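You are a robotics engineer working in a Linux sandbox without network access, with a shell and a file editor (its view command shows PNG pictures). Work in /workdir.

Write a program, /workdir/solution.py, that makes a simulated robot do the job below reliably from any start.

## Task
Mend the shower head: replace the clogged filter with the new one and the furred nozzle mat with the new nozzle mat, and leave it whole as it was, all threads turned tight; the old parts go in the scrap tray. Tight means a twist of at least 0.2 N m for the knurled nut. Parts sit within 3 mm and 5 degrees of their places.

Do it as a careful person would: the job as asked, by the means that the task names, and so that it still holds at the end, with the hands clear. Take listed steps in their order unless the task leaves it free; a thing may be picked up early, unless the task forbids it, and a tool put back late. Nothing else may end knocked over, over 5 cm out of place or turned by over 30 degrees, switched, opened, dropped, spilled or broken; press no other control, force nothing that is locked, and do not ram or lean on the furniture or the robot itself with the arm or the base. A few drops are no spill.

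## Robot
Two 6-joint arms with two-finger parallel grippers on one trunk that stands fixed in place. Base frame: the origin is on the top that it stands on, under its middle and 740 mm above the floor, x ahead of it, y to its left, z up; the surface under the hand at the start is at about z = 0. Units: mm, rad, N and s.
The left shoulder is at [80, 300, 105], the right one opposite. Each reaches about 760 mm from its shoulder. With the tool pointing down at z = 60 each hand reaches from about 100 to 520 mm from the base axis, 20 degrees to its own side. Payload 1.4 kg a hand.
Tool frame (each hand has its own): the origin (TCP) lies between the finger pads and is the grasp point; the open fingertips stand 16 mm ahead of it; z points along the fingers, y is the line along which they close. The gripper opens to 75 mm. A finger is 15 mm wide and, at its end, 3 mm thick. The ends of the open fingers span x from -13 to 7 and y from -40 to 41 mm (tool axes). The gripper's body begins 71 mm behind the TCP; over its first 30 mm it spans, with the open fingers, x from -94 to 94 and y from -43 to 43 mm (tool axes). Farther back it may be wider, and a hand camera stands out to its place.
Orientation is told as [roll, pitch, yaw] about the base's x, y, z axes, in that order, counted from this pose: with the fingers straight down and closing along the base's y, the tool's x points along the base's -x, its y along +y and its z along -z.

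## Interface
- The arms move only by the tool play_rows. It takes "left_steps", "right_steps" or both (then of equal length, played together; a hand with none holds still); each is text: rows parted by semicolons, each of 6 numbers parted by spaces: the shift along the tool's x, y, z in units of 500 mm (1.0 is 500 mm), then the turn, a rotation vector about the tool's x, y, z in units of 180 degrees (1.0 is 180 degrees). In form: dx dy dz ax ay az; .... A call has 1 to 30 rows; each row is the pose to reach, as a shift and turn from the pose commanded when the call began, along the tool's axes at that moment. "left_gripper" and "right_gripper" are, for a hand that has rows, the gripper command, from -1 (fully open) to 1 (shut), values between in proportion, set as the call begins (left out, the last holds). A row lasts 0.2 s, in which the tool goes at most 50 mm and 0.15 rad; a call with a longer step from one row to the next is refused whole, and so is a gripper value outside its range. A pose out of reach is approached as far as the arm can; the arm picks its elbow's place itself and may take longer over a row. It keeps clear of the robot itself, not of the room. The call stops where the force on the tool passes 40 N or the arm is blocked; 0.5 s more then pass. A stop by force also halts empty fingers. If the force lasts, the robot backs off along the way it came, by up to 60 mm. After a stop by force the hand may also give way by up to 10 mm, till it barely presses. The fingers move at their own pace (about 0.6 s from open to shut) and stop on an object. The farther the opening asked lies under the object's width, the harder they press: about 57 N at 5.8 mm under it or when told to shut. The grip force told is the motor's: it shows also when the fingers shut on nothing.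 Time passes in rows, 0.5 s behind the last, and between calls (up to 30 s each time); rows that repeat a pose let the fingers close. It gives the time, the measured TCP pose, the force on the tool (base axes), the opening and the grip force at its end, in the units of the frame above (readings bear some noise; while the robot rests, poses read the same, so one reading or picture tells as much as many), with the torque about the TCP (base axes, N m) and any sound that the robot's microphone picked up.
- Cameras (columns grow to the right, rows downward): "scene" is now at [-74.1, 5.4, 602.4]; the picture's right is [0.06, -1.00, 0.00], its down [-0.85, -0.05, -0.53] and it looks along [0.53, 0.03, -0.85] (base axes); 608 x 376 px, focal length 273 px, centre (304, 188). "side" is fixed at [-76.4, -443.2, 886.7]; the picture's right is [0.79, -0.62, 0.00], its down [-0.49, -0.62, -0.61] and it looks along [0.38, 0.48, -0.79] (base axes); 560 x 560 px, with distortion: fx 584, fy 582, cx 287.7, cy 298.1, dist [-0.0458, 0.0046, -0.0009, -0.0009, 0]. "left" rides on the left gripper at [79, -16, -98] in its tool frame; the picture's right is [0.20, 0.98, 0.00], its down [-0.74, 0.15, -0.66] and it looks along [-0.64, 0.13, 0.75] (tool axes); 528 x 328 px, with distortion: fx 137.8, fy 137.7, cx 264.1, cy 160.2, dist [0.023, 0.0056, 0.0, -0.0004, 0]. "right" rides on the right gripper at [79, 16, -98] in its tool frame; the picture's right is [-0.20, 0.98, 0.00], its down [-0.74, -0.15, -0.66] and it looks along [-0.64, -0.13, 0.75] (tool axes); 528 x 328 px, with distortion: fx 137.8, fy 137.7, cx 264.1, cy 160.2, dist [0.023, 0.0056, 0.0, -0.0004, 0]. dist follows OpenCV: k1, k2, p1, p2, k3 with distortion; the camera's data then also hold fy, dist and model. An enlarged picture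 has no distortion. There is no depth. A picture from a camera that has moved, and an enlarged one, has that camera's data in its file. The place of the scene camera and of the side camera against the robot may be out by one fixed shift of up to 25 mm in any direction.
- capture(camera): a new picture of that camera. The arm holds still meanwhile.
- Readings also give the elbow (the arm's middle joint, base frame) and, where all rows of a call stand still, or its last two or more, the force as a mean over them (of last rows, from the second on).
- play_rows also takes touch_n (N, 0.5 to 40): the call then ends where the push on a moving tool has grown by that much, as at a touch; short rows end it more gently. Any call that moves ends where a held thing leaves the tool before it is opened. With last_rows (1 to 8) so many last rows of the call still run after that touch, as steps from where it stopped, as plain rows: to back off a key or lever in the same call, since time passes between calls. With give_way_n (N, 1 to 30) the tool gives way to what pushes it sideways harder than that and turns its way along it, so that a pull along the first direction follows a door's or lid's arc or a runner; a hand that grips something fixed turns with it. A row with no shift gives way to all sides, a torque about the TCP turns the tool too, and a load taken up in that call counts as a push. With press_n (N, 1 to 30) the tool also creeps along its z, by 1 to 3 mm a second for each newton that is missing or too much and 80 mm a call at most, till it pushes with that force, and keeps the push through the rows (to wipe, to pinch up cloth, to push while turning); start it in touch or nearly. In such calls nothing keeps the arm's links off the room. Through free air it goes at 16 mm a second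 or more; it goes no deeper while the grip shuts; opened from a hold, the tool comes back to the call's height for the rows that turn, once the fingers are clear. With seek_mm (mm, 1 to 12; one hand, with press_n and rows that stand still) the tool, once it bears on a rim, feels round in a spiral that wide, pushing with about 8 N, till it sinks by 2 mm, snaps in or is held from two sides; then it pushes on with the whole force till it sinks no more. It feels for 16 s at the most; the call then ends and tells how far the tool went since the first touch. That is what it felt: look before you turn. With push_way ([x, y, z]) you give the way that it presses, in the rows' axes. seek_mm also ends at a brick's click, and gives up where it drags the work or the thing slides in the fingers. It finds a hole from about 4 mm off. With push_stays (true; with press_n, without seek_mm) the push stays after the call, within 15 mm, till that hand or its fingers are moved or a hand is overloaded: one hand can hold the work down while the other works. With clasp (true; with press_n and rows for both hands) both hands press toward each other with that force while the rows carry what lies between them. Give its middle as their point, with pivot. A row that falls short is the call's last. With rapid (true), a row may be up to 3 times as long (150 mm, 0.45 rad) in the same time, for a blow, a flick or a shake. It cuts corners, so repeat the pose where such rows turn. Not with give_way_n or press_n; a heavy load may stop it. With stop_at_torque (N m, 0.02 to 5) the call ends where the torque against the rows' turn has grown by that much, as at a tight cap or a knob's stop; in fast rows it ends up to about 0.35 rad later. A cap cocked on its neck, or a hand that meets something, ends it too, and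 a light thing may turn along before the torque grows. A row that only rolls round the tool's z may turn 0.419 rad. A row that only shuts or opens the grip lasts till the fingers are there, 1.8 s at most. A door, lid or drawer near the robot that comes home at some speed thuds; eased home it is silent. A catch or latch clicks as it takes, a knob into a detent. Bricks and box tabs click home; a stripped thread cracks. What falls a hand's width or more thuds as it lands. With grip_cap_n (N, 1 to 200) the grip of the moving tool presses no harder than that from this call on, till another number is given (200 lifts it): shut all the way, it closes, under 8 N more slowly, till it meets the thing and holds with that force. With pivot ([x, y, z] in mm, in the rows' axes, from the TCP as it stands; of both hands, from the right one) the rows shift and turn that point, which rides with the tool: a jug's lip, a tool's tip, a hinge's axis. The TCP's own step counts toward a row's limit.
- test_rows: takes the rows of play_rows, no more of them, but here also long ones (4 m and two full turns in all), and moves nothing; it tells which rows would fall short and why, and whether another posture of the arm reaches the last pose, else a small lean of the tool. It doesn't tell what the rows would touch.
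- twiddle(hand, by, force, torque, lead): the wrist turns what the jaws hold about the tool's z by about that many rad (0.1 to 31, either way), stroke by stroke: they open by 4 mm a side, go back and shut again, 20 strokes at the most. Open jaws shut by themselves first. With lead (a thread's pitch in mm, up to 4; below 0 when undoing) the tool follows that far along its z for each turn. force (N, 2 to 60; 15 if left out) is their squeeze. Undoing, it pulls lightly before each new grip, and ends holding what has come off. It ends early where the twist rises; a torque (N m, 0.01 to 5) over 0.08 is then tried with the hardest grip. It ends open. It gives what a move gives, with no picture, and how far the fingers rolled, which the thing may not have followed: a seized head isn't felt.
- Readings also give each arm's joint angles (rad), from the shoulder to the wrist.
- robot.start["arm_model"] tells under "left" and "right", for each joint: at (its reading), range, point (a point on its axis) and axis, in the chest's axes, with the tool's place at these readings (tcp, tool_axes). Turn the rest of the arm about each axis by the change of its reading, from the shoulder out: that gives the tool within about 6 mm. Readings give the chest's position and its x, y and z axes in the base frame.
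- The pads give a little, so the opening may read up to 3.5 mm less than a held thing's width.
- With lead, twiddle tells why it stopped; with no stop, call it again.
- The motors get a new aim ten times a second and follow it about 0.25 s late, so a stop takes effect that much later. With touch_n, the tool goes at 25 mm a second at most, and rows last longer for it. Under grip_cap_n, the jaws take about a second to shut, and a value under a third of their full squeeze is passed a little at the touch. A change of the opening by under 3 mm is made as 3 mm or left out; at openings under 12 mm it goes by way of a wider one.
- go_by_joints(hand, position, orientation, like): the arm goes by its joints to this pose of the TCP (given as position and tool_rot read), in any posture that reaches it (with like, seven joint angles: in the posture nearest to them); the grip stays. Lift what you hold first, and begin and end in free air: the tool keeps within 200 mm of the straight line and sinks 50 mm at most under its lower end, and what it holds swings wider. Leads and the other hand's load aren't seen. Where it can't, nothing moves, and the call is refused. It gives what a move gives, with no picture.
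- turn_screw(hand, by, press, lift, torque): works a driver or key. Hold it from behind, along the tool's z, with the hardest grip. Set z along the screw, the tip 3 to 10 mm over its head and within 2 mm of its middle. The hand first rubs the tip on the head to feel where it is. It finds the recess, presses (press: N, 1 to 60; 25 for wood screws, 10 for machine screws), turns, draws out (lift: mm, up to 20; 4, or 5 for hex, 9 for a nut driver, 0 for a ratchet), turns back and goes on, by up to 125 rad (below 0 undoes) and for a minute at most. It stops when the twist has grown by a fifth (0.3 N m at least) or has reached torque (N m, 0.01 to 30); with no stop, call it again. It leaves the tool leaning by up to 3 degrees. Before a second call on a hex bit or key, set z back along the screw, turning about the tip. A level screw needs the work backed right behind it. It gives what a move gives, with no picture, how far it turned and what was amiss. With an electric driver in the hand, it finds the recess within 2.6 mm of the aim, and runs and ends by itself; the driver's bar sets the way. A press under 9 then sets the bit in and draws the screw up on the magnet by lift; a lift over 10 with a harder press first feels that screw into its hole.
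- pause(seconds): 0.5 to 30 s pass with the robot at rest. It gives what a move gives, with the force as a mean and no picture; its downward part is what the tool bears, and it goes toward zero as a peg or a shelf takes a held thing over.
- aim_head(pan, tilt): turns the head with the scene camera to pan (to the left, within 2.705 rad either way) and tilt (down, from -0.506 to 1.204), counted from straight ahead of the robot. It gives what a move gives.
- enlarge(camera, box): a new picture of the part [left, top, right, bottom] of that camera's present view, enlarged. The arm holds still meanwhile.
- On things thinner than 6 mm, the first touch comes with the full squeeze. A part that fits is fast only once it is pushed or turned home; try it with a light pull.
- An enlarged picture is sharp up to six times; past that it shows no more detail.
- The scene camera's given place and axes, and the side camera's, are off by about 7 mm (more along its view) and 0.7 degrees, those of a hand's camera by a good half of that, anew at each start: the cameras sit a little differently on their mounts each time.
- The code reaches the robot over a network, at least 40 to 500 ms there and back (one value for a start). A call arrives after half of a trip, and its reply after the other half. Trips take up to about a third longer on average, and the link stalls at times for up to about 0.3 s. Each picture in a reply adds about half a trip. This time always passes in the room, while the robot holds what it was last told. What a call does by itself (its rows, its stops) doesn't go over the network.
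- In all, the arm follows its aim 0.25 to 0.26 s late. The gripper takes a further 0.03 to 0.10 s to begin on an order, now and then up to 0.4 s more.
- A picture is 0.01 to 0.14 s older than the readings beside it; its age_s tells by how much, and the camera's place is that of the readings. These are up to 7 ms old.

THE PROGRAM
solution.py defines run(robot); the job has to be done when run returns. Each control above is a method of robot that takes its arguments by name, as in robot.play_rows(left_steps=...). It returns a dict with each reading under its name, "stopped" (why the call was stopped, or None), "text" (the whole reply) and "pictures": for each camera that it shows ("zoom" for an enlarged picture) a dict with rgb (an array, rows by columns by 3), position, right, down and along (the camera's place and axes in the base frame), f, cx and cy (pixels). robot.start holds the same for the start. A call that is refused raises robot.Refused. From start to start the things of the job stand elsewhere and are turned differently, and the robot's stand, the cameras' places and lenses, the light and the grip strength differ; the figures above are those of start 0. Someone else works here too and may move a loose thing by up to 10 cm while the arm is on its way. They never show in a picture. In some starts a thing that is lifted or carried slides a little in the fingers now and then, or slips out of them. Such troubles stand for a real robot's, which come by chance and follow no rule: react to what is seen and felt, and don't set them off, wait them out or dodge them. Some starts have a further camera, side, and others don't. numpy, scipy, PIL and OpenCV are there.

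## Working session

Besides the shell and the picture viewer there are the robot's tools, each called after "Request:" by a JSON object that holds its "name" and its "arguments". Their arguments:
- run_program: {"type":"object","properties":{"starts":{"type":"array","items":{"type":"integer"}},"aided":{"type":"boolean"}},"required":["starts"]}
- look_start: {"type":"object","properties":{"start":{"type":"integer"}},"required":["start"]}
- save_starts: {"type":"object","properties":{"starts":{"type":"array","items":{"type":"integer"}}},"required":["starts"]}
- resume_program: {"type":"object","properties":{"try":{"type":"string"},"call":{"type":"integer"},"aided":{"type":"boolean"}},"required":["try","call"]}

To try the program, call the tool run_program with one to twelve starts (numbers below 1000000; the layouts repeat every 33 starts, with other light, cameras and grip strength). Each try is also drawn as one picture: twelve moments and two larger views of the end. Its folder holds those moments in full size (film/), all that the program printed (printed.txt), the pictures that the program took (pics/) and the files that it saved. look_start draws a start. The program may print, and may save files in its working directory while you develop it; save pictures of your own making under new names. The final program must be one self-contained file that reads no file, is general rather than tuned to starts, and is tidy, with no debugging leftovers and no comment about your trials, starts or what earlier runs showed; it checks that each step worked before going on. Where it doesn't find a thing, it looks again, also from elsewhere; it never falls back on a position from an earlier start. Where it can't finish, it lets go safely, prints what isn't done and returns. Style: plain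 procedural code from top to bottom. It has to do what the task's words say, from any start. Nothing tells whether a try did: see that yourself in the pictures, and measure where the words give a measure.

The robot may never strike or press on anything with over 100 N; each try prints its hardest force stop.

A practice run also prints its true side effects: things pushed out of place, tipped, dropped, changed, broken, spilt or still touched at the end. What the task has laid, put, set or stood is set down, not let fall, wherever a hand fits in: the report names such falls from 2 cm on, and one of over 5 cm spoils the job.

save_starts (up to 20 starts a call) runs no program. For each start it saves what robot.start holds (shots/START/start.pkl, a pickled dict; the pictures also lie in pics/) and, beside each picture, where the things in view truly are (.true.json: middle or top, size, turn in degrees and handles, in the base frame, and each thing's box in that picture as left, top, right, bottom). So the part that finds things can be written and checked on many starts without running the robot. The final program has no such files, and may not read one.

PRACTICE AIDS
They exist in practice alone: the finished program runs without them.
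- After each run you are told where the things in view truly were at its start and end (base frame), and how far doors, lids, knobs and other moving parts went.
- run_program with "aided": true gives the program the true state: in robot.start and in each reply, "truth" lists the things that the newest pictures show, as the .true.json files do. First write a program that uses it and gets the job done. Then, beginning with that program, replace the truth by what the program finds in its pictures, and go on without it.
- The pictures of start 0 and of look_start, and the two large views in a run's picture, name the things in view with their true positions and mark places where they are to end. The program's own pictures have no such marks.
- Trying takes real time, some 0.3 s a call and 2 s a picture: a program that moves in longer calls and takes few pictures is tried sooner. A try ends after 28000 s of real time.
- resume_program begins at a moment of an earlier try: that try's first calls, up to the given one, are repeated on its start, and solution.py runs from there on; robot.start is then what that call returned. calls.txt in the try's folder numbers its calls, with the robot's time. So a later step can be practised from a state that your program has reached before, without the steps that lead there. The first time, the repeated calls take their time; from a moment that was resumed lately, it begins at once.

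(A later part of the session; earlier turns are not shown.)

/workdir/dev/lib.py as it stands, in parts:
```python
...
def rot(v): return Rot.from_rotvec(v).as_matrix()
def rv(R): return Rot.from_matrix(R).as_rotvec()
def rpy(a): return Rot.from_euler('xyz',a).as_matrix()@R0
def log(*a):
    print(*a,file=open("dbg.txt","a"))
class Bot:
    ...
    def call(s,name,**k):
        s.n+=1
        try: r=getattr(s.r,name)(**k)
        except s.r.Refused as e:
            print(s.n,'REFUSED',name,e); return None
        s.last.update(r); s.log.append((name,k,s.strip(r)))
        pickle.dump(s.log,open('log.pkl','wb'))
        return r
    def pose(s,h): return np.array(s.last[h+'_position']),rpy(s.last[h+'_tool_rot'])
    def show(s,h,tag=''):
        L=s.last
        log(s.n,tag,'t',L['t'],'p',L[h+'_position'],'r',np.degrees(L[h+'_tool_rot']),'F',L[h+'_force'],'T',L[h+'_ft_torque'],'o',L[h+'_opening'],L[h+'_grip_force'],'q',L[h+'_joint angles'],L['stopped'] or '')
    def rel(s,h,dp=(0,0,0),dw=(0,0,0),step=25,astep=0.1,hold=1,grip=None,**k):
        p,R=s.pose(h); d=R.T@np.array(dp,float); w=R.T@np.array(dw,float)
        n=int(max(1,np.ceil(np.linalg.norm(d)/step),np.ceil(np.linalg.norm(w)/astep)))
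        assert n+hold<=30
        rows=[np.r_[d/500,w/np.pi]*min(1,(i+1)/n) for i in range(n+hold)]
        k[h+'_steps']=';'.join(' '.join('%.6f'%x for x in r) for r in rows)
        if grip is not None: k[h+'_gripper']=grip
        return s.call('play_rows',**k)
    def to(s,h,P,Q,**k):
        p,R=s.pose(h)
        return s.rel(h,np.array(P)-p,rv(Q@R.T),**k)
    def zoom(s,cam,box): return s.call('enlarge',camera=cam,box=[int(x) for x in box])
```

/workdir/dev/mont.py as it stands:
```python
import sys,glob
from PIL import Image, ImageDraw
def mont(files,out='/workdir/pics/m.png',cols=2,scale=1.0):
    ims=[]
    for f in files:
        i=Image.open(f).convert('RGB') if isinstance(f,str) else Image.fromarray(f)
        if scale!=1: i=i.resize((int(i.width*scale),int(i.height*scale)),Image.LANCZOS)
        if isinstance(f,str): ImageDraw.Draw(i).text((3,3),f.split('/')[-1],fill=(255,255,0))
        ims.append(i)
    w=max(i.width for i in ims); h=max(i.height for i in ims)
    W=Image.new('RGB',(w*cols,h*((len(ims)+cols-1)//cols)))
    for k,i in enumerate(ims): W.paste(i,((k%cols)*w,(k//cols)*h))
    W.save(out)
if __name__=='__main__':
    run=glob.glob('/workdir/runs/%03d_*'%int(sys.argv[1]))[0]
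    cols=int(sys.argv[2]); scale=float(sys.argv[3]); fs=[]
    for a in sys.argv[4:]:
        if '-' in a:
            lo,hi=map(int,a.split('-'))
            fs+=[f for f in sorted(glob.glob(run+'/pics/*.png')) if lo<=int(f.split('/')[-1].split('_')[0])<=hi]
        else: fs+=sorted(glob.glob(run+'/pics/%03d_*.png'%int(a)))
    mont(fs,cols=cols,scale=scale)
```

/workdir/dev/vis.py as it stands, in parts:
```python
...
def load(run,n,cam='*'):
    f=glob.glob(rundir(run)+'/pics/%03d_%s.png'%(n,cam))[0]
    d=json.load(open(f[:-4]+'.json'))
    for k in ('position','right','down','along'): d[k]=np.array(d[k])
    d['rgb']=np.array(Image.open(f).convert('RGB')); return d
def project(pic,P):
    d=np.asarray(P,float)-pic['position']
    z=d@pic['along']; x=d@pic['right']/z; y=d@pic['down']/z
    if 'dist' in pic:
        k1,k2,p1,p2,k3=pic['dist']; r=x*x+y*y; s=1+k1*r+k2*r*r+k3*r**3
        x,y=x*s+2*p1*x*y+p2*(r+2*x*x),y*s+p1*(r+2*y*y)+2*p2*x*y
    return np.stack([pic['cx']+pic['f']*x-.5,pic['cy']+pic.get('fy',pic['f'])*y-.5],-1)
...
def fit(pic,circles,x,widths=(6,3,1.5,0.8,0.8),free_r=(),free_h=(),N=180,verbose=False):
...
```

```bash
cd /workdir
cat > dev/exp.py <<'EOF'
from lib import *
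from vis import *
from scipy.optimize import least_squares
def tips(pics):
    gs=[cv2.GaussianBlur(p['rgb'].astype(np.float32).mean(2),(0,0),1.0) for p in pics]
    bg=np.max(gs,0); out=[]
    for g in gs:
        dark=np.median(g[g<0.8*bg])
        m=((g<(bg+dark)/2)&(g<0.88*bg)).astype(np.uint8)
        m=cv2.morphologyEx(m,cv2.MORPH_OPEN,np.ones((3,3)))
        n,lab,st,_=cv2.connectedComponentsWithStats(m); t=[]
        for i in range(1,n):
            if st[i,4]>500:
                ys,xs=np.nonzero(lab==i); top=ys.min(); k=ys<top+6
                t.append((xs[k].mean(),top-.5))
        out.append(sorted(t))
    return out
def calib(b,h):
    pics=[];L=[]
    for g in (0.3,-0.2,-1):
        b.rel(h,grip=g,hold=2); pics.append(b.zoom(h,[211,100,317,166])['pictures']['zoom']); L.append((*b.pose(h),b.last[h+'_opening']))
    T=tips(pics)
    def res(v):
        return np.concatenate([project(p,P+R@(v+[0,sg*(o/2+1.65),0]))-uv for p,(P,R,o),t in zip(pics,L,T) if len(t)==2 for sg,uv in zip((-1,1),t)])
    off=np.array([6,0,15.5])-least_squares(res,[6,0,16]).x
    log('cam off',h,off.tolist()); return off
def look(b,h,off,c,rad):
    P,R=b.pose(h); p0=b.log[0][2]['pictures'].get(h) if False else None
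    s=1 if h=='right' else -1
    pic=dict(position=P+R@(np.array([79,16*s,-98])+off),right=R@[-.2*s,.98,0],down=R@[-.74,-.15*s,-.66],along=R@[-.64,-.13*s,.75],f=137.8,cx=264,cy=160)
    a=np.arange(24)*np.pi/12; uv=project(pic,np.array(c[:3])+np.c_[rad*np.cos(a),rad*np.sin(a),0*a])
    lo=np.maximum(uv.min(0),0); hi=np.minimum(uv.max(0),[528,328])
    p=b.zoom(h,[*lo,*hi])['pictures']['zoom']; p['position']=p['position']+R@off
    pickle.dump((p,P,R),open('look_%03d.pkl'%b.n,'wb'))
    return p
def truth(b):
    for t in b.last['truth']:
        if 'centre' in t and 'leaf' not in t['name'] and 'tray' not in t['name']: log('   T',t['name'],t['centre'],t['size'],t['yaw'],t['tilt'],t['foot_top_z'])
def servo(b,h,off,x,circles,dz,yaw,n=3,first=True,rad=72,tol=0.6):
    for i in range(n+1):
        p=look(b,h,off,x,rad)
        x=fit(p,circles[:1],x,widths=(8,5,3) if first and i==0 else (3,)); x=fit(p,circles,x,widths=(2,1,.8))
        N=rot([x[3],x[4],0]); P,R=b.pose(h); T=x[:3]+N@[0,0,dz]; Q=N@rpy([0,0,yaw])
        log(b.n,'servo x',x[:3],np.degrees(x[3:]),'err',T-P,np.degrees(rv(Q@R.T)))
        if i==n or (np.linalg.norm((T-P)[:2])<tol and abs(T-P)[2]<1): break
        b.to(h,T,Q,step=10)
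    return x
EOF
cat > solution.py <<'EOF'
import sys; sys.path.insert(0,'/workdir/dev')
from exp import *
def run(robot):
    b=Bot(robot); h='right'
    off=calib(b,h)
    b.to(h,(380,-250,150),rpy([0,0,0]))
    yaw=np.radians(-25)
    b.to(h,(283,-13,146),rpy([0,0,yaw]),grip=-0.3); b.show(h,'over')
    x=np.array([283,-13,87,0,0.]); C=[(60,0),(50,0)]
    x=servo(b,h,off,x,C,55,yaw,1)
    x=servo(b,h,off,x,C,29,yaw,5,False)
    b.show(h,'at nut')
    for i in range(3):
        r=b.call('twiddle',hand=h,by=-6.28,lead=-1.25); b.show(h,'tw'); log([l for l in r['text'].split('\n') if not l.startswith(('left_','right_','chest','head'))])
        servo(b,h,off,x,C,29,yaw,0,False); truth(b)
EOF
```

```text
(no output)
```

Request:
{"name": "run_program", "arguments": {"starts": [0], "aided": true}}

```text
start 0: the program ran to its end; ended at 192 s after 20 calls; force stops 0; side effects: rose face is still touched; picture: runs/007_start0/film.png
truly, at the start (base frame, mm): new filter middle [228.0, 116.0, 5.0], turned 20.0 degrees; new nozzle mat middle [418.0, 229.0, 8.0], turned -94.0 degrees; face frame middle [283.0, -13.0, 89.0], turned -90.0 degrees; knurled nut middle [283.0, -13.0, 105.0], turned -90.0 degrees; furred nozzle mat middle [283.0, -13.0, 85.0], turned -90.0 degrees; scrap tray top [300.0, -274.0, 4.0], turned -117.0 degrees; scrap tray middle [300.0, -274.0, 13.0], turned -117.0 degrees; shower head leaflet middle [619.0, 89.0, 133.0], turned -94.0 degrees
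truly, at the end (base frame, mm): new filter middle [228.0, 116.0, 5.0], turned 20.0 degrees; new nozzle mat middle [418.0, 229.0, 8.0], turned -94.0 degrees; face frame middle [283.0, -13.0, 89.0], turned -90.0 degrees; knurled nut middle [283.0, -13.0, 105.0], turned 43.0 degrees; furred nozzle mat middle [283.0, -13.0, 86.0], turned -90.0 degrees; scrap tray top [300.0, -274.0, 4.0], turned -117.0 degrees; scrap tray middle [300.0, -274.0, 13.0], turned -117.0 degrees; shower head leaflet middle [619.0, 89.0, 133.0], turned -94.0 degrees
```

```bash
cd /workdir; grep -v "T new" runs/007_start0/dbg.txt
```

```text
cam off right [1.692681642891256, 3.383033962061987, -2.3509933196016455]
8 over t 10.7 p [283.5, -11.6, 151.4] r [  0.17  -0.11 -25.21] F [1.9, 0.9, 0.3] T [-0.01, -0.11, 0.04] o 48.9 0.0 q [0.798, 0.422, 0.0, 1.206, 1.51, 1.571, 1.237] 
9 servo x [284.2   -7.78  88.69] [ 0.12 -2.14] err [-1.35  3.7  -7.74] [ 0.01 -1.96  0.21]
11 servo x [283.67  -6.93  88.91] [ 0.18 -2.23] err [-1.27  1.3   3.76] [ 0.63 -0.99  0.11]
12 servo x [284.04  -6.75  89.26] [ 0.21 -2.38] err [  0.04   1.54 -21.87] [ 0.66 -1.13  0.11]
14 servo x [282.97  -6.53  89.34] [ 0.42 -2.38] err [-0.44  0.16  0.02] [ 0.15  0.15 -0.04]
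14 at nut t 14.5 p [282.2, -6.9, 118.3] r [  1.32  -2.18 -24.98] F [0.1, 1.2, 0.9] T [0.03, 0.04, 0.01] o 48.9 0.0 q [0.822, 0.387, 0.0, 1.381, 1.34, 1.6, 1.257] 
15 tw t 81.6 p [284.1, -5.9, 119.6] r [ -1.32   2.46 176.41] F [0.2, -0.2, -0.5] T [0.0, 0.0, 0.03] o 75.0 0.0 q [1.04, 0.251, 0.0, 1.573, 1.279, 1.6, -2.04] 
['t: 81.6', 'fingers rolled: -2.426', 'strokes: 4']
16 servo x [283.19  -4.9   93.18] [ 1.8  -3.08] err [-2.47  0.09  2.52] [ -7.6   -4.24 158.31]
   T face frame [283.0, -13.0, 89.0] [120.0, 120.0, 16.0] -90.0 0 [81.0, 97.0]
   T knurled nut [283.0, -13.0, 105.0] [27.0, 27.0, 16.0] 43.0 0 [97.0, 113.0]
   T furred nozzle mat [283.0, -13.0, 85.0] [114.0, 111.0, 15.0] -90.0 0 [78.0, 93.0]
17 tw t 159.7 p [284.3, -4.2, 112.1] r [ -0.92   3.09 177.5 ] F [0.4, 1.9, 0.2] T [-0.01, 0.02, -0.02] o 74.5 0.0 q [1.045, 0.255, 0.0, 1.599, 1.248, 1.611, -2.053] 
['t: 159.7', 'fingers rolled: -0.052', 'strokes: 3']
18 servo x [282.67  -3.74  91.68] [-0.99 -2.72] err [-3.    0.96  8.54] [ -8.52   0.41 157.29]
   T face frame [283.0, -13.0, 89.0] [120.0, 120.0, 16.0] -91.0 0 [81.0, 97.0]
   T knurled nut [283.0, -13.0, 105.0] [27.0, 27.0, 16.0] 43.0 0 [97.0, 113.0]
   T furred nozzle mat [283.0, -13.0, 85.0] [114.0, 111.0, 15.0] -91.0 0 [78.0, 93.0]
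19 tw t 191.8 p [278.1, -4.3, 112.6] r [ -0.57   3.38 178.3 ] F [0.6, 0.4, 0.7] T [0.01, 0.04, 0.03] o 35.7 10.4 q [1.063, 0.243, 0.0, 1.614, 1.25, 1.618, -2.049] the arm has no room for the strokes
['t: 191.8', 'fingers rolled: -0.052', 'strokes: 3', 'stopped: the arm has no room for the strokes']
20 servo x [283.02  -4.34  93.02] [ 0.11 -5.07] err [ 2.36 -0.09  9.31] [-11.67  -1.27 156.26]
   T face frame [283.0, -13.0, 89.0] [120.0, 120.0, 16.0] -90.0 0 [81.0, 97.0]
   T knurled nut [283.0, -13.0, 105.0] [27.0, 27.0, 16.0] 43.0 0 [97.0, 113.0]
   T furred nozzle mat [283.0, -13.0, 86.0] [114.0, 111.0, 15.0] -90.0 0 [78.0, 93.0]
```

```bash
cd /workdir
cat > solution.py <<'EOF'
import sys; sys.path.insert(0,'/workdir/dev')
from exp import *
def run(robot):
    b=Bot(robot); h='right'
    off=np.array([1.69,3.38,-2.35]); C=[(60,0),(50,0)]
    x=np.r_[282.97,-6.53,89.34,np.radians([.42,-2.38])]; yaw=np.radians(-25)
    dz=29
    for i in range(16):
        n=rot([x[3],x[4],0])[:,2]
        b.rel(h,grip=1,hold=0); b.show(h,'shut')
        b.rel(h,n*0.42,n*2.094,astep=0.15); b.show(h,'turned'); dz+=.42
        z0=b.pose(h)[0][2]
        b.rel(h,n*5,step=2.5,hold=2); b.show(h,'pulled')
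        servo(b,h,off,x,C,dz,yaw+2.094,0,False); truth(b)
        if b.pose(h)[0][2]-z0>3.5 and i>2: break
        b.rel(h,-n*5,step=2.5)
        b.rel(h,grip=-.1,hold=0)
        b.to(h,x[:3]+n*dz,rot([x[3],x[4],0])@rpy([0,0,yaw]),astep=.15)
        x=servo(b,h,off,x,C,dz,yaw,1,False,tol=1)
EOF
```

```text
(no output)
```

Request:
{"name": "resume_program", "arguments": {"try": "007_start0", "call": 14, "aided": true}}

```text
start 0: the program ran to its end; ended at 257 s after 158 calls; force stops 0; side effects: none; picture: runs/008_start0/film.png
truly, at the start (base frame, mm): new filter middle [228.0, 116.0, 5.0], turned 20.0 degrees; new nozzle mat middle [418.0, 229.0, 8.0], turned -94.0 degrees; face frame middle [283.0, -13.0, 89.0], turned -90.0 degrees; knurled nut middle [283.0, -13.0, 105.0], turned -90.0 degrees; furred nozzle mat middle [283.0, -13.0, 85.0], turned -90.0 degrees; scrap tray top [300.0, -274.0, 4.0], turned -117.0 degrees; scrap tray middle [300.0, -274.0, 13.0], turned -117.0 degrees; shower head leaflet middle [619.0, 89.0, 133.0], turned -94.0 degrees
truly, at the end (base frame, mm): new filter middle [228.0, 116.0, 5.0], turned 20.0 degrees; new nozzle mat middle [418.0, 229.0, 8.0], turned -94.0 degrees; face frame middle [283.0, -13.0, 89.0], turned -90.0 degrees; knurled nut middle [283.0, -13.0, 112.0], turned 18.0 degrees; furred nozzle mat middle [283.0, -13.0, 86.0], turned -90.0 degrees; scrap tray top [300.0, -274.0, 4.0], turned -117.0 degrees; scrap tray middle [300.0, -274.0, 13.0], turned -117.0 degrees; shower head leaflet middle [619.0, 89.0, 133.0], turned -94.0 degrees
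```

```bash
cd /workdir; grep -v "T new\|T f" runs/008*/dbg.txt | sed 's/ q \[.*\]//' | cut -c1-150
```

```text
1 shut t 16.2 p [281.9, -6.7, 118.4] r [  1.26  -2.18 -24.92] F [3.2, 3.1, 1.0] T [-0.28, 0.06, 0.01] o 25.8 56.9 
2 turned t 19.9 p [281.7, -5.3, 120.9] r [-3.09 -0.8  94.48] F [2.3, 4.7, 3.7] T [-0.28, 0.21, -0.06] o 25.8 57.4 
3 pulled t 21.5 p [281.4, -5.9, 121.0] r [-3.09 -0.69 94.6 ] F [0.0, -1.2, -2.2] T [-0.1, 0.05, -0.06] o 25.8 57.3 
4 servo x [283.85  -5.81  91.85] [ 0.76 -3.28] err [ 0.76 -0.31  0.22] [-0.19 -0.26  0.39]
   T knurled nut [283.0, -13.0, 105.0] [27.0, 27.0, 16.0] 29.0 0 [97.0, 113.0]
8 servo x [283.67  -7.19  89.4 ] [ 0.41 -2.3 ] err [ 0.89 -0.01  3.49] [ 0.5   0.07 -0.48]
10 servo x [283.72  -7.73  89.46] [ 0.39 -2.26] err [-0.84 -0.83  1.66] [-0.05 -0.09  0.19]
11 shut t 31.2 p [283.3, -7.5, 117.3] r [  1.32  -1.78 -25.1 ] F [0.9, 3.6, -0.1] T [-0.28, 0.15, 0.0] o 25.6 57.2 
12 turned t 34.9 p [282.0, -5.7, 120.3] r [-2.41 -0.57 94.08] F [1.1, 3.5, 1.3] T [-0.1, -0.13, -0.06] o 25.6 56.9 
13 pulled t 36.7 p [281.8, -6.5, 120.3] r [-2.29 -0.29 94.19] F [-2.2, -2.0, -3.8] T [0.12, -0.27, -0.04] o 25.6 56.6 
14 servo x [283.65  -6.8   91.68] [ 0.78 -3.25] err [ 0.16 -0.71  1.17] [ 0.29 -0.99  0.79]
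   T knurled nut [283.0, -13.0, 106.0] [27.0, 27.0, 16.0] 149.0 0 [98.0, 114.0]
18 servo x [283.75  -7.33  89.17] [ 0.27 -2.33] err [-0.66  1.23  0.39] [ 0.34 -0.02 -0.54]
20 servo x [283.75  -7.4   89.33] [ 0.35 -2.35] err [-0.17  1.41  0.14] [ 0.06 -0.26 -0.09]
21 shut t 46.5 p [282.9, -7.6, 118.7] r [  1.49  -2.01 -24.81] F [-0.9, 0.1, 0.7] T [0.14, -0.08, 0.02] o 25.8 56.6 
22 turned t 50.2 p [282.3, -5.7, 121.5] r [-2.52 -0.63 94.37] F [0.2, 0.9, 2.4] T [-0.1, 0.09, -0.04] o 25.8 56.5 
23 pulled t 52.0 p [282.1, -6.2, 121.7] r [-2.29 -0.4  94.48] F [-3.0, -2.3, -3.7] T [0.03, -0.44, -0.01] o 25.8 57.2 
24 servo x [284.1   -7.    91.85] [ 0.67 -3.19] err [ 0.31 -1.15  0.36] [ 0.07 -0.94  0.5 ]
   T knurled nut [283.0, -13.0, 106.0] [27.0, 27.0, 16.0] -93.0 0 [98.0, 114.0]
28 servo x [283.99  -7.47  89.13] [ 0.34 -2.32] err [-0.04  2.16  1.36] [ 0.55 -0.52 -0.71]
30 servo x [283.21  -6.93  89.14] [ 0.26 -2.4 ] err [-1.45  1.04  0.67] [-0.09 -0.03  0.24]
31 shut t 61.7 p [284.0, -7.8, 118.7] r [  1.49  -2.12 -25.38] F [2.0, 3.7, 1.4] T [-0.24, 0.19, -0.01] o 25.9 57.3 
32 turned t 65.4 p [282.1, -5.0, 121.5] r [-2.58 -0.63 93.51] F [-1.3, 1.5, 1.1] T [0.23, -0.47, -0.07] o 25.9 56.5 
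33 pulled t 67.0 p [281.8, -5.4, 121.8] r [-2.58 -0.52 93.68] F [-2.9, -0.2, -2.0] T [0.1, -0.42, -0.04] o 25.9 56.3 
34 servo x [284.    -6.7   91.81] [ 0.87 -3.18] err [ 0.5  -1.76  0.63] [ 0.12 -0.66  1.31]
   T knurled nut [283.0, -13.0, 107.0] [27.0, 27.0, 16.0] 27.0 0 [99.0, 115.0]
38 servo x [283.77  -7.89  89.37] [ 0.39 -2.34] err [-0.58  1.4   1.73] [ 0.68 -0.51 -0.82]
40 servo x [283.54  -7.27  89.37] [ 0.29 -2.29] err [-0.19  0.97  0.62] [-0.   -0.07 -0.04]
41 shut t 76.6 p [282.7, -7.3, 119.2] r [  1.6   -1.89 -25.38] F [0.1, -0.5, -0.3] T [0.2, -0.07, -0.04] o 25.8 57.1 
42 turned t 80.4 p [281.8, -5.9, 122.2] r [-2.29 -0.52 93.79] F [0.5, 2.0, 0.6] T [0.03, -0.37, -0.04] o 25.8 57.7 
43 pulled t 82.1 p [281.5, -6.6, 122.2] r [-2.18 -0.4  93.79] F [-2.3, -1.3, -2.9] T [0.0, -0.23, -0.06] o 25.8 56.7 
44 servo x [283.5   -6.87  91.77] [ 0.67 -3.2 ] err [ 0.26 -0.64  0.62] [ 0.07 -1.07  1.19]
   T knurled nut [283.0, -13.0, 107.0] [27.0, 27.0, 16.0] 146.0 0 [99.0, 115.0]
48 servo x [283.84  -7.92  89.24] [ 0.33 -2.3 ] err [0.2  1.3  2.32] [ 0.69 -0.57 -0.47]
50 servo x [283.36  -7.34  89.28] [ 0.28 -2.38] err [-0.53  0.71 -0.25] [ 0.11  0.1  -0.04]
51 shut t 92.0 p [283.0, -7.4, 120.0] r [  1.72  -2.18 -24.98] F [1.4, -0.3, 1.4] T [0.09, 0.01, -0.03] o 25.6 57.3 
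52 turned t 95.9 p [281.8, -6.3, 122.6] r [-2.01 -0.52 94.42] F [-1.5, 0.6, 0.7] T [-0.23, -0.38, -0.05] o 25.6 56.6 
53 pulled t 97.4 p [281.7, -6.5, 122.9] r [-1.89 -0.23 94.37] F [-1.4, -2.4, -3.4] T [0.05, -0.41, 0.01] o 25.6 57.4 
54 servo x [283.62  -6.84  91.63] [ 0.68 -3.07] err [ 0.24 -0.72  0.2 ] [ 0.28 -1.21  0.62]
   T knurled nut [283.0, -13.0, 107.0] [27.0, 27.0, 16.0] -95.0 0 [99.0, 115.0]
58 servo x [284.23  -7.82  89.13] [ 0.35 -2.36] err [1.73 1.99 1.62] [ 0.58 -0.51 -0.59]
60 servo x [284.29  -7.65  89.3 ] [ 0.29 -2.35] err [-0.7   0.99  0.49] [-0.11  0.05  0.07]
61 shut t 107.1 p [284.2, -8.1, 120.3] r [  1.6   -2.18 -25.5 ] F [2.0, 1.5, 1.7] T [-0.29, 0.15, 0.0] o 25.5 56.9 
62 turned t 110.9 p [282.6, -5.0, 122.9] r [-2.12 -0.63 94.02] F [-0.2, 3.5, 1.9] T [-0.06, -0.16, -0.04] o 25.5 56.7 
63 pulled t 112.4 p [282.1, -5.7, 123.1] r [-2.01 -0.52 94.08] F [-2.3, -2.6, -3.9] T [0.02, -0.24, 0.0] o 25.5 56.9 
64 servo x [284.15  -6.97  91.69] [ 0.65 -3.18] err [ 0.28 -1.63  0.48] [-0.05 -1.22  0.9 ]
   T knurled nut [283.0, -13.0, 108.0] [27.0, 27.0, 16.0] 24.0 0 [100.0, 116.0]
68 servo x [284.07  -7.57  89.16] [ 0.32 -2.4 ] err [-1.77  1.15 -0.13] [ 0.13 -0.23 -0.32]
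70 servo x [283.74  -7.06  89.18] [ 0.26 -2.38] err [-1.48  1.29  0.69] [-0.03 -0.15 -0.04]
71 shut t 122.5 p [284.2, -7.8, 120.7] r [  1.32  -2.12 -25.27] F [1.5, 1.8, 0.9] T [-0.11, 0.11, 0.01] o 25.8 57.0 
72 turned t 126.2 p [281.9, -4.3, 123.2] r [-2.41 -1.09 94.08] F [-0.5, 1.6, 0.5] T [0.15, -0.38, -0.01] o 25.8 56.8 
73 pulled t 128.0 p [281.8, -4.9, 123.5] r [-2.41 -1.03 94.08] F [-2.2, -1.1, -2.8] T [0.02, -0.18, -0.04] o 25.8 57.2 
74 servo x [283.96  -7.02  91.98] [ 0.57 -3.24] err [ 0.33 -2.44  0.78] [-0.67 -0.93  0.9 ]
   T knurled nut [283.0, -13.0, 108.0] [27.0, 27.0, 16.0] 144.0 0 [100.0, 116.0]
78 servo x [284.01  -7.48  89.25] [ 0.3  -2.39] err [-1.43  1.85  2.18] [ 0.97  0.28 -1.1 ]
80 servo x [283.84  -7.57  89.56] [ 0.34 -2.26] err [-0.84  0.43  0.99] [0.43 0.1  0.09]
81 shut t 137.7 p [283.8, -7.9, 121.6] r [  1.26  -1.89 -25.32] F [0.5, 0.7, -0.4] T [-0.11, 0.01, 0.02] o 25.6 56.8 
82 turned t 141.4 p [281.9, -6.1, 124.0] r [-2.35 -0.8  93.91] F [-2.2, -2.7, 0.2] T [0.14, -0.31, -0.05] o 25.6 57.2 
83 pulled t 143.0 p [281.5, -6.1, 124.4] r [-2.29 -0.57 93.97] F [-3.2, -2.3, -3.3] T [0.13, -0.22, -0.03] o 25.6 56.7 
84 servo x [283.87  -6.55  91.57] [ 0.76 -3.24] err [ 0.51 -0.88 -0.1 ] [-0.02 -1.01  1.02]
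   T knurled nut [283.0, -13.0, 109.0] [27.0, 27.0, 16.0] -97.0 0 [101.0, 117.0]
88 servo x [284.02  -8.08  89.28] [ 0.32 -2.3 ] err [ 0.4  -1.27 -0.67] [ 0.13  0.13 -0.5 ]
90 servo x [284.02  -7.62  89.17] [ 0.31 -2.3 ] err [-1.4   1.7  -0.57] [-0.   -0.13 -0.04]
91 shut t 152.8 p [284.0, -8.1, 122.1] r [  1.6   -1.89 -25.38] F [-0.3, 0.5, 0.4] T [0.03, -0.05, 0.02] o 25.5 56.8 
92 turned t 156.6 p [282.2, -4.9, 124.6] r [-2.12 -0.63 94.37] F [-0.2, 1.3, 1.5] T [-0.11, -0.05, -0.05] o 25.5 57.2 
93 pulled t 158.3 p [282.2, -5.7, 125.1] r [-2.01 -0.46 94.37] F [-2.1, -0.4, -2.4] T [0.09, -0.16, 0.02] o 25.5 56.7 
94 servo x [284.38  -6.98  91.69] [ 0.72 -3.18] err [ 0.34 -1.7  -0.27] [ 0.09 -1.22  0.61]
   T knurled nut [283.0, -13.0, 109.0] [27.0, 27.0, 16.0] 22.0 0 [101.0, 117.0]
98 servo x [284.16  -7.81  88.95] [ 0.21 -2.35] err [-1.3   2.77  1.42] [ 0.39 -0.34 -0.48]
100 servo x [283.12  -6.76  89.05] [ 0.33 -2.31] err [-1.62  2.35  0.12] [0.14 0.12 0.25]
101 shut t 168.2 p [284.1, -8.0, 122.2] r [  1.49  -2.12 -25.32] F [-0.9, -0.1, -0.3] T [0.05, 0.04, 0.01] o 25.9 56.9 
102 turned t 172.2 p [282.2, -4.7, 124.7] r [-2.29 -0.69 94.31] F [-4.6, -1.7, -1.6] T [0.0, -0.18, -0.06] o 25.9 56.8 
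103 pulled t 173.7 p [282.1, -4.8, 125.1] r [-2.29 -0.69 94.31] F [-0.3, -0.5, -3.8] T [-0.1, -0.07, -0.08] o 25.9 57.2 
104 servo x [284.06  -7.11  91.92] [ 0.67 -3.18] err [ 0.09 -2.7   0.39] [-0.22 -0.96  0.67]
   T knurled nut [283.0, -13.0, 109.0] [27.0, 27.0, 16.0] 142.0 0 [101.0, 117.0]
108 servo x [284.03  -8.03  89.2 ] [ 0.27 -2.25] err [ 1.61 -0.39  0.89] [ 0.5  -0.13 -1.  ]
110 servo x [284.52  -7.55  89.53] [ 0.34 -2.3 ] err [-0.13  0.45  0.43] [ 0.25  0.08 -0.03]
111 shut t 183.5 p [284.2, -8.1, 122.6] r [  1.32  -1.89 -25.32] F [1.4, 2.5, 0.5] T [-0.19, 0.04, 0.01] o 25.6 57.3 
112 turned t 187.2 p [282.3, -5.6, 125.5] r [-2.41 -0.92 93.74] F [-0.1, 0.2, 0.3] T [0.17, -0.33, 0.0] o 25.6 56.8 
113 pulled t 188.8 p [282.0, -6.2, 125.7] r [-2.18 -0.69 93.68] F [-2.4, -2.7, -4.2] T [0.14, -0.25, -0.02] o 25.6 57.5 
114 servo x [284.2   -6.93  92.09] [ 0.49 -3.16] err [ 0.32 -1.02  0.37] [-0.39 -1.05  1.3 ]
   T knurled nut [283.0, -13.0, 110.0] [27.0, 27.0, 16.0] -99.0 0 [102.0, 118.0]
118 servo x [284.51  -7.73  89.39] [ 0.32 -2.37] err [ 0.6  -0.02  0.3 ] [ 0.62 -0.11 -0.19]
119 shut t 197.0 p [283.1, -7.8, 122.5] r [  1.03  -2.12 -24.92] F [-0.9, 0.8, 1.1] T [0.13, -0.15, -0.02] o 25.6 57.2 
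120 turned t 200.7 p [282.2, -6.6, 125.3] r [-2.81 -0.52 94.31] F [-1.8, 1.6, 0.0] T [0.0, -0.28, -0.01] o 25.6 57.0 
121 pulled t 202.2 p [282.1, -7.2, 125.6] r [-2.58 -0.4  94.37] F [-1.6, -1.1, -3.4] T [0.0, -0.2, -0.05] o 25.6 56.7 
122 servo x [284.3   -6.93  91.78] [ 0.56 -3.16] err [ 0.3  -0.07  0.59] [-0.07 -0.63  0.62]
   T knurled nut [283.0, -13.0, 110.0] [27.0, 27.0, 16.0] 20.0 0 [102.0, 118.0]
126 servo x [284.33  -7.85  89.1 ] [ 0.29 -2.44] err [-0.24  1.08  2.23] [ 0.64 -0.2  -0.76]
128 servo x [284.06  -7.45  89.31] [ 0.34 -2.31] err [-1.02  1.54  1.15] [ 0.15  0.12 -0.15]
129 shut t 212.1 p [283.9, -8.1, 123.0] r [  1.49  -2.01 -25.1 ] F [1.4, 1.0, -0.2] T [-0.01, -0.06, -0.02] o 25.9 57.4 
130 turned t 215.9 p [282.0, -5.7, 125.5] r [-2.41 -0.52 94.19] F [-1.9, -0.7, 1.0] T [-0.08, -0.04, -0.08] o 25.9 56.7 
131 pulled t 217.6 p [281.6, -6.3, 125.6] r [-2.18 -0.29 94.19] F [-6.2, -4.9, -6.4] T [0.14, -0.42, 0.03] o 25.9 57.7 
132 servo x [284.16  -6.98  91.75] [ 0.53 -3.14] err [ 0.65 -1.01  0.97] [ 0.05 -1.    0.79]
   T knurled nut [283.0, -13.0, 111.0] [27.0, 27.0, 16.0] 140.0 0 [103.0, 119.0]
136 servo x [283.88  -7.29  89.12] [ 0.42 -2.33] err [-0.84  1.96  0.17] [ 0.29 -0.18 -0.6 ]
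138 servo x [283.23  -6.79  89.41] [ 0.38 -2.35] err [-1.3   0.98  0.66] [ 0.15 -0.28  0.2 ]
139 shut t 227.5 p [283.0, -7.6, 122.9] r [  1.49  -1.89 -25.21] F [0.1, 0.3, 0.8] T [-0.05, 0.04, -0.02] o 25.5 57.2 
140 turned t 231.3 p [281.8, -5.2, 125.8] r [-2.64 -0.52 93.91] F [-0.4, 0.0, 1.1] T [-0.17, 0.07, -0.05] o 25.5 57.0 
141 pulled t 232.8 p [281.4, -5.5, 126.0] r [-2.29 -0.17 94.08] F [-1.6, -2.4, -2.0] T [0.22, -0.25, -0.03] o 25.5 58.2 
142 servo x [283.9   -6.58  92.08] [ 0.59 -3.21] err [ 0.53 -1.45  1.32] [ 0.21 -0.94  0.9 ]
   T knurled nut [283.0, -13.0, 111.0] [27.0, 27.0, 16.0] -101.0 0 [103.0, 119.0]
146 servo x [284.14  -7.53  89.51] [ 0.29 -2.37] err [1.08 1.3  2.08] [ 0.46 -0.36 -0.48]
148 servo x [284.29  -7.56  89.31] [ 0.37 -2.34] err [ 0.64  0.71 -0.22] [-0.03  0.18  0.01]
149 shut t 242.7 p [282.5, -7.5, 125.0] r [  1.6   -1.89 -25.32] F [0.2, 0.0, -0.4] T [0.15, 0.01, 0.01] o 25.6 57.0 
150 turned t 246.4 p [282.1, -7.0, 127.7] r [-2.18 -0.29 94.31] F [-2.1, -2.2, -0.7] T [-0.14, -0.18, -0.03] o 25.6 57.0 
151 pulled t 247.9 p [282.2, -7.4, 128.0] r [-2.18 -0.29 94.19] F [-1.4, -0.9, -2.5] T [-0.04, -0.25, 0.0] o 25.6 57.1 
152 servo x [284.43  -6.89  91.59] [ 0.69 -3.21] err [ 0.23  0.08 -0.75] [ 0.21 -1.07  0.79]
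   T knurled nut [283.0, -13.0, 112.0] [27.0, 27.0, 16.0] 18.0 0 [104.0, 120.0]
156 servo x [284.35  -7.59  89.12] [ 0.3  -2.31] err [-0.69  1.32  2.61] [ 0.58 -0.35 -0.71]
158 servo x [283.54  -6.82  89.4 ] [ 0.41 -2.3 ] err [-0.99  0.72  0.09] [0.04 0.28 0.07]
```

```bash
cd /workdir
cat > solution.py <<'EOF'
import sys; sys.path.insert(0,'/workdir/dev')
from exp import *
def pics(b,c,r=45):
    for cam in ('scene',):
        u,v=project(b.r.start['pictures'][cam],c); b.zoom(cam,[u-r,v-r*.62,u+r,v+r*.62])
def run(robot):
    b=Bot(robot); h='right'
    b.call('pause',seconds=.5); robot.start['pictures']['scene']=b.call('capture',camera='scene')['pictures']['scene']
    off=np.array([1.69,3.38,-2.35]); C=[(60,0),(50,0)]
    x=np.r_[283.8,-7.2,89.34,np.radians([.35,-2.33])]; yaw=np.radians(-25)
    dz=29+16*.42
    N=rot([x[3],x[4],0]); n=N[:,2]; Q=N@rpy([0,0,yaw])
    for i in range(16):
        b.rel(h,grip=1,hold=0)
        b.rel(h,n*0.42,n*2.094,astep=0.15); dz+=.42
        z0=b.pose(h)[0][2]
        b.rel(h,n*8,step=2.5,hold=2); b.show(h,'pulled')
        servo(b,h,off,x,C,dz,yaw+2.094,0,False); truth(b)
        if b.pose(h)[0][2]-z0>3.5: break
        b.rel(h,-n*8,step=2.5)
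        b.rel(h,grip=-.1,hold=0)
        b.to(h,x[:3]+n*dz,Q,astep=.15); b.to(h,x[:3]+n*dz,Q,astep=.15)
    def put(P,z,yw):
        for i in range(2): b.to(h,(*P,150),rpy([0,0,yw]))
        pics(b,(283,-13,85)); 
        b.to(h,(*P,z+20),rpy([0,0,yw])); b.show(h,'above')
        r=b.rel(h,(0,0,-35),step=2,touch_n=4); b.show(h,'touch')
        look(b,h,off,b.pose(h)[0]-[0,0,16],70); truth(b)
        b.rel(h,grip=-.6,hold=0); b.rel(h,(0,0,30)); look(b,h,off,b.pose(h)[0]-[0,0,46],70); truth(b)
        b.to(h,(*P,150),rpy([0,0,yw]))
    def take(dz,g):
        for i in range(2): b.to(h,x[:3]+n*55,Q,grip=g)
        look(b,h,off,x,72)
        for i in range(3): b.to(h,x[:3]+n*dz,Q,step=10)
        look(b,h,off,x,72)
        b.rel(h,grip=1,hold=0); b.show(h,'shut'); look(b,h,off,x,72); truth(b)
        b.to(h,x[:3]+n*60,Q,step=3); b.show(h,'lifted'); look(b,h,off,x+[0,0,30,0,0],80); truth(b)
    b.rel(h,n*15); b.show(h,'up')
    put((150,-110),19,0.5)
    take(17,-.5); put((130,0),26,0.8)
    take(14,-.3); put((290,-250),30,0)
    take(0,-.7); put((320,-340),24,0)
    for i in range(2): b.to(h,x[:3]+n*55,Q,grip=-1)
    look(b,h,off,x,72)
EOF
```

```text
(no output)
```

Request:
{"name": "resume_program", "arguments": {"try": "008_start0", "call": 172, "aided": true}}

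```text
start 0: the program ran to its end; ended at 409 s after 99 calls; force stops 0; side effects: none; picture: runs/009_start0/film.png
truly, at the start (base frame, mm): new filter middle [228.0, 116.0, 5.0], turned 20.0 degrees; new nozzle mat middle [418.0, 229.0, 8.0], turned -94.0 degrees; face frame middle [283.0, -13.0, 89.0], turned -90.0 degrees; knurled nut middle [283.0, -13.0, 105.0], turned -90.0 degrees; furred nozzle mat middle [283.0, -13.0, 85.0], turned -90.0 degrees; scrap tray top [300.0, -274.0, 4.0], turned -117.0 degrees; scrap tray middle [300.0, -274.0, 13.0], turned -117.0 degrees; shower head leaflet middle [619.0, 89.0, 133.0], turned -94.0 degrees
truly, at the end (base frame, mm): new filter middle [228.0, 116.0, 5.0], turned 20.0 degrees; new nozzle mat middle [418.0, 229.0, 8.0], turned -94.0 degrees; face frame middle [131.0, -12.0, 8.0], turned -21.0 degrees; knurled nut middle [151.0, -116.0, 8.0], turned -50.0 degrees; clogged filter middle [317.0, -336.0, 9.0], turned -67.0 degrees; furred nozzle mat middle [288.0, -249.0, 22.0], turned -67.0 degrees; scrap tray top [300.0, -274.0, 4.0], turned -117.0 degrees; scrap tray middle [300.0, -274.0, 13.0], turned -117.0 degrees; shower head leaflet middle [619.0, 89.0, 133.0], turned -94.0 degrees
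```

```bash
cd /workdir; tail -2 runs/008*/calls.txt; grep -v "T new" runs/009*/dbg.txt | sed 's/ q \[[^]]*\]//' | awk '!/   T /||!s[$0]++' | cut -c1-200
```

```text
171 256.1 s play_rows
172 256.4 s enlarge
5 pulled t 264.9 p [282.0, -5.8, 128.2] r [-2.01 -0.4  94.31] F [-2.3, -2.1, -4.4] T [0.08, -0.27, 0.0] o 25.9 57.1 
6 servo x [284.42  -6.87  92.1 ] [ 0.74 -3.16] err [ 0.43 -1.54 -0.02] [ 0.16 -1.2   0.67]
   T face frame [283.0, -13.0, 89.0] [120.0, 120.0, 16.0] -90.0 0 [81.0, 97.0]
   T knurled nut [283.0, -13.0, 112.0] [27.0, 27.0, 16.0] 137.0 0 [104.0, 120.0]
   T furred nozzle mat [283.0, -13.0, 86.0] [114.0, 111.0, 15.0] -90.0 0 [78.0, 93.0]
13 pulled t 280.0 p [281.2, -6.8, 127.9] r [-2.29  0.   94.31] F [-1.1, -1.6, -4.3] T [0.05, -0.19, -0.03] o 25.6 56.7 
14 servo x [283.56  -6.34  91.93] [ 0.72 -3.23] err [0.3  0.   0.53] [ 0.52 -0.95  0.68]
   T knurled nut [283.0, -13.0, 112.0] [27.0, 27.0, 16.0] -103.0 0 [104.0, 120.0]
21 pulled t 295.1 p [283.7, -7.9, 135.6] r [-3.04 -0.69 94.31] F [-0.1, -1.5, -0.9] T [0.01, 0.0, -0.01] o 25.6 57.3 
22 servo x [283.63  -5.36  91.51] [ 0.63 -3.3 ] err [-2.2   2.13 -7.18] [-0.32 -0.33  0.68]
   T knurled nut [286.0, -15.0, 121.0] [27.0, 27.0, 16.0] 16.0 0 [112.0, 129.0]
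23 up t 296.6 p [283.5, -8.0, 150.6] r [-2.98 -0.8  94.31] F [0.0, -1.6, -0.1] T [0.06, -0.03, -0.01] o 25.6 57.0 
27 above t 303.5 p [149.9, -108.7, 40.7] r [ 0.4  -0.52 28.19] F [-0.1, 0.0, 0.6] T [-0.01, 0.04, 0.03] o 25.6 57.2 
28 touch t 307.0 p [149.0, -108.4, 20.0] r [ 0.4  -0.29 28.13] F [-0.4, 0.2, -0.7] T [-0.02, -0.01, 0.0] o 25.6 57.3 stopped in row 14 (right hand): the force on the tool changed by as much as was ask
   T knurled nut [151.0, -116.0, 9.0] [27.0, 27.0, 16.0] -50.0 2 [0.0, 17.0]
   T knurled nut [151.0, -116.0, 8.0] [27.0, 27.0, 16.0] -50.0 0 [0.0, 16.0]
41 shut t 322.2 p [284.8, -7.5, 106.5] r [  1.2   -2.18 -24.81] F [-0.2, 2.4, 1.7] T [-0.03, 0.03, -0.02] o 32.9 56.8 
   T face frame [283.0, -13.0, 89.0] [120.0, 120.0, 16.0] -91.0 0 [81.0, 97.0]
   T furred nozzle mat [283.0, -13.0, 85.0] [114.0, 111.0, 15.0] -91.0 0 [78.0, 93.0]
43 lifted t 326.5 p [283.0, -7.7, 148.2] r [  1.6   -2.12 -24.81] F [0.1, -0.5, -1.1] T [0.01, -0.03, 0.03] o 32.9 57.6 
   T face frame [282.0, -13.0, 130.0] [120.0, 120.0, 16.0] -91.0 0 [122.0, 139.0]
   T furred nozzle mat [283.0, -13.0, 86.0] [114.0, 111.0, 15.0] -91.0 0 [78.0, 93.0]
48 above t 333.8 p [129.0, -1.1, 50.7] r [ 0.06 -0.06 46.12] F [-0.2, -0.1, 0.1] T [-0.03, 0.0, -0.02] o 32.9 57.5 
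49 touch t 337.3 p [128.2, -0.9, 29.2] r [ 0.    0.11 46.12] F [-1.0, -1.4, -1.2] T [-0.05, 0.0, 0.01] o 32.7 57.3 stopped in row 14 (right hand): the force on the tool changed by as much as was asked
   T face frame [131.0, -12.0, 10.0] [120.0, 120.0, 16.0] -21.0 2 [-1.0, 22.0]
   T face frame [131.0, -12.0, 8.0] [120.0, 120.0, 16.0] -21.0 0 [0.0, 16.0]
62 shut t 353.3 p [282.9, -7.1, 100.4] r [  1.09  -1.89 -24.87] F [0.8, -0.4, 0.7] T [0.01, 0.01, 0.02] o 21.4 56.7 
   T furred nozzle mat [283.0, -13.0, 86.0] [114.0, 111.0, 15.0] -92.0 0 [78.0, 93.0]
64 lifted t 358.0 p [281.1, -7.4, 150.9] r [  1.32  -2.01 -24.81] F [-3.3, -3.9, -2.4] T [0.04, -0.01, 0.02] o 21.4 56.7 
   T furred nozzle mat [282.0, -13.0, 136.0] [114.0, 111.0, 15.0] -92.0 1 [128.0, 144.0]
69 above t 364.9 p [290.2, -249.8, 52.0] r [ 0.   -0.06  0.  ] F [0.5, -0.4, -1.0] T [-0.03, 0.05, -0.02] o 21.4 57.4 
70 touch t 367.1 p [289.1, -250.0, 42.3] r [0.   0.11 0.  ] F [-0.4, -0.3, -0.8] T [-0.02, -0.02, -0.04] o 21.4 56.9 stopped in row 8 (right hand): the force on the tool changed by as much as was aske
   T furred nozzle mat [288.0, -249.0, 31.0] [114.0, 111.0, 15.0] -67.0 3 [20.0, 42.0]
   T furred nozzle mat [288.0, -249.0, 22.0] [114.0, 111.0, 15.0] -67.0 11 [0.0, 45.0]
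83 shut t 382.8 p [283.8, -7.4, 86.1] r [  1.32  -2.01 -25.1 ] F [1.3, 2.1, 1.7] T [-0.08, 0.05, -0.05] o 39.9 57.1 
   T clogged filter [283.0, -13.0, 73.0] [44.0, 44.0, 10.0] -92.0 0 [68.0, 78.0]
85 lifted t 388.5 p [282.4, -8.2, 149.3] r [  1.72  -2.12 -24.92] F [-1.9, -0.2, -1.1] T [0.03, -0.01, 0.02] o 39.9 56.9 
   T clogged filter [283.0, -14.0, 136.0] [44.0, 44.0, 10.0] -92.0 1 [131.0, 142.0]
90 above t 396.2 p [319.6, -339.9, 43.6] r [-0.11  0.11  0.11] F [0.4, 0.4, 0.4] T [0.01, 0.0, -0.02] o 39.9 57.2 
91 touch t 398.4 p [317.3, -339.2, 33.3] r [-0.11  0.52  0.17] F [-0.8, -0.5, 0.0] T [0.0, -0.03, 0.0] o 39.9 57.3 stopped in row 7 (right hand): the force on the tool changed by as much as was asked;
   T clogged filter [317.0, -336.0, 23.0] [44.0, 44.0, 10.0] -67.0 3 [17.0, 29.0]
   T clogged filter [317.0, -336.0, 9.0] [44.0, 44.0, 10.0] -67.0 0 [4.0, 14.0]
```

```bash
cd /workdir
cd dev; ls ../runs/009_start0/*.pkl | sed 's/.*look_//' | tr '\n' ' '; python3 -c "
from vis import *
from mont import mont
mont([pickle.load(open('/workdir/runs/009_start0/look_%03d.pkl'%n,'rb'))[0]['rgb'] for n in (29,33,37,44,54,58,65,79,86,99)],cols=3,scale=1)"
```

```text
../runs/009_start0/log.pkl 006.pkl 014.pkl 022.pkl 029.pkl 032.pkl 036.pkl 040.pkl 042.pkl 044.pkl 050.pkl 053.pkl 057.pkl 061.pkl 063.pkl 065.pkl 071.pkl 074.pkl 078.pkl 082.pkl 084.pkl 086.pkl 092.pkl 095.pkl 099.pkl Traceback (most recent call last):
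  File "<string>", line 4, in <module>
    mont([pickle.load(open('/workdir/runs/009_start0/look_%03d.pkl'%n,'rb'))[0]['rgb'] for n in (29,33,37,44,54,58,65,79,86,99)],cols=3,scale=1)
                      ~~~~^^^^^^^^^^^^^^^^^^^^^^^^^^^^^^^^^^^^^^^^^^^^^^^^^
FileNotFoundError: [Errno 2] No such file or directory: '/workdir/runs/009_start0/look_033.pkl'
```

```bash
cd /workdir/dev; python3 -c "
from vis import *
from mont import mont
mont([pickle.load(open('/workdir/runs/009_start0/look_%03d.pkl'%n,'rb'))[0]['rgb'] for n in (22,32,36,44,53,57,65,78,86,99,29,63)],cols=3,scale=1)"
```

```text
(no output)
```

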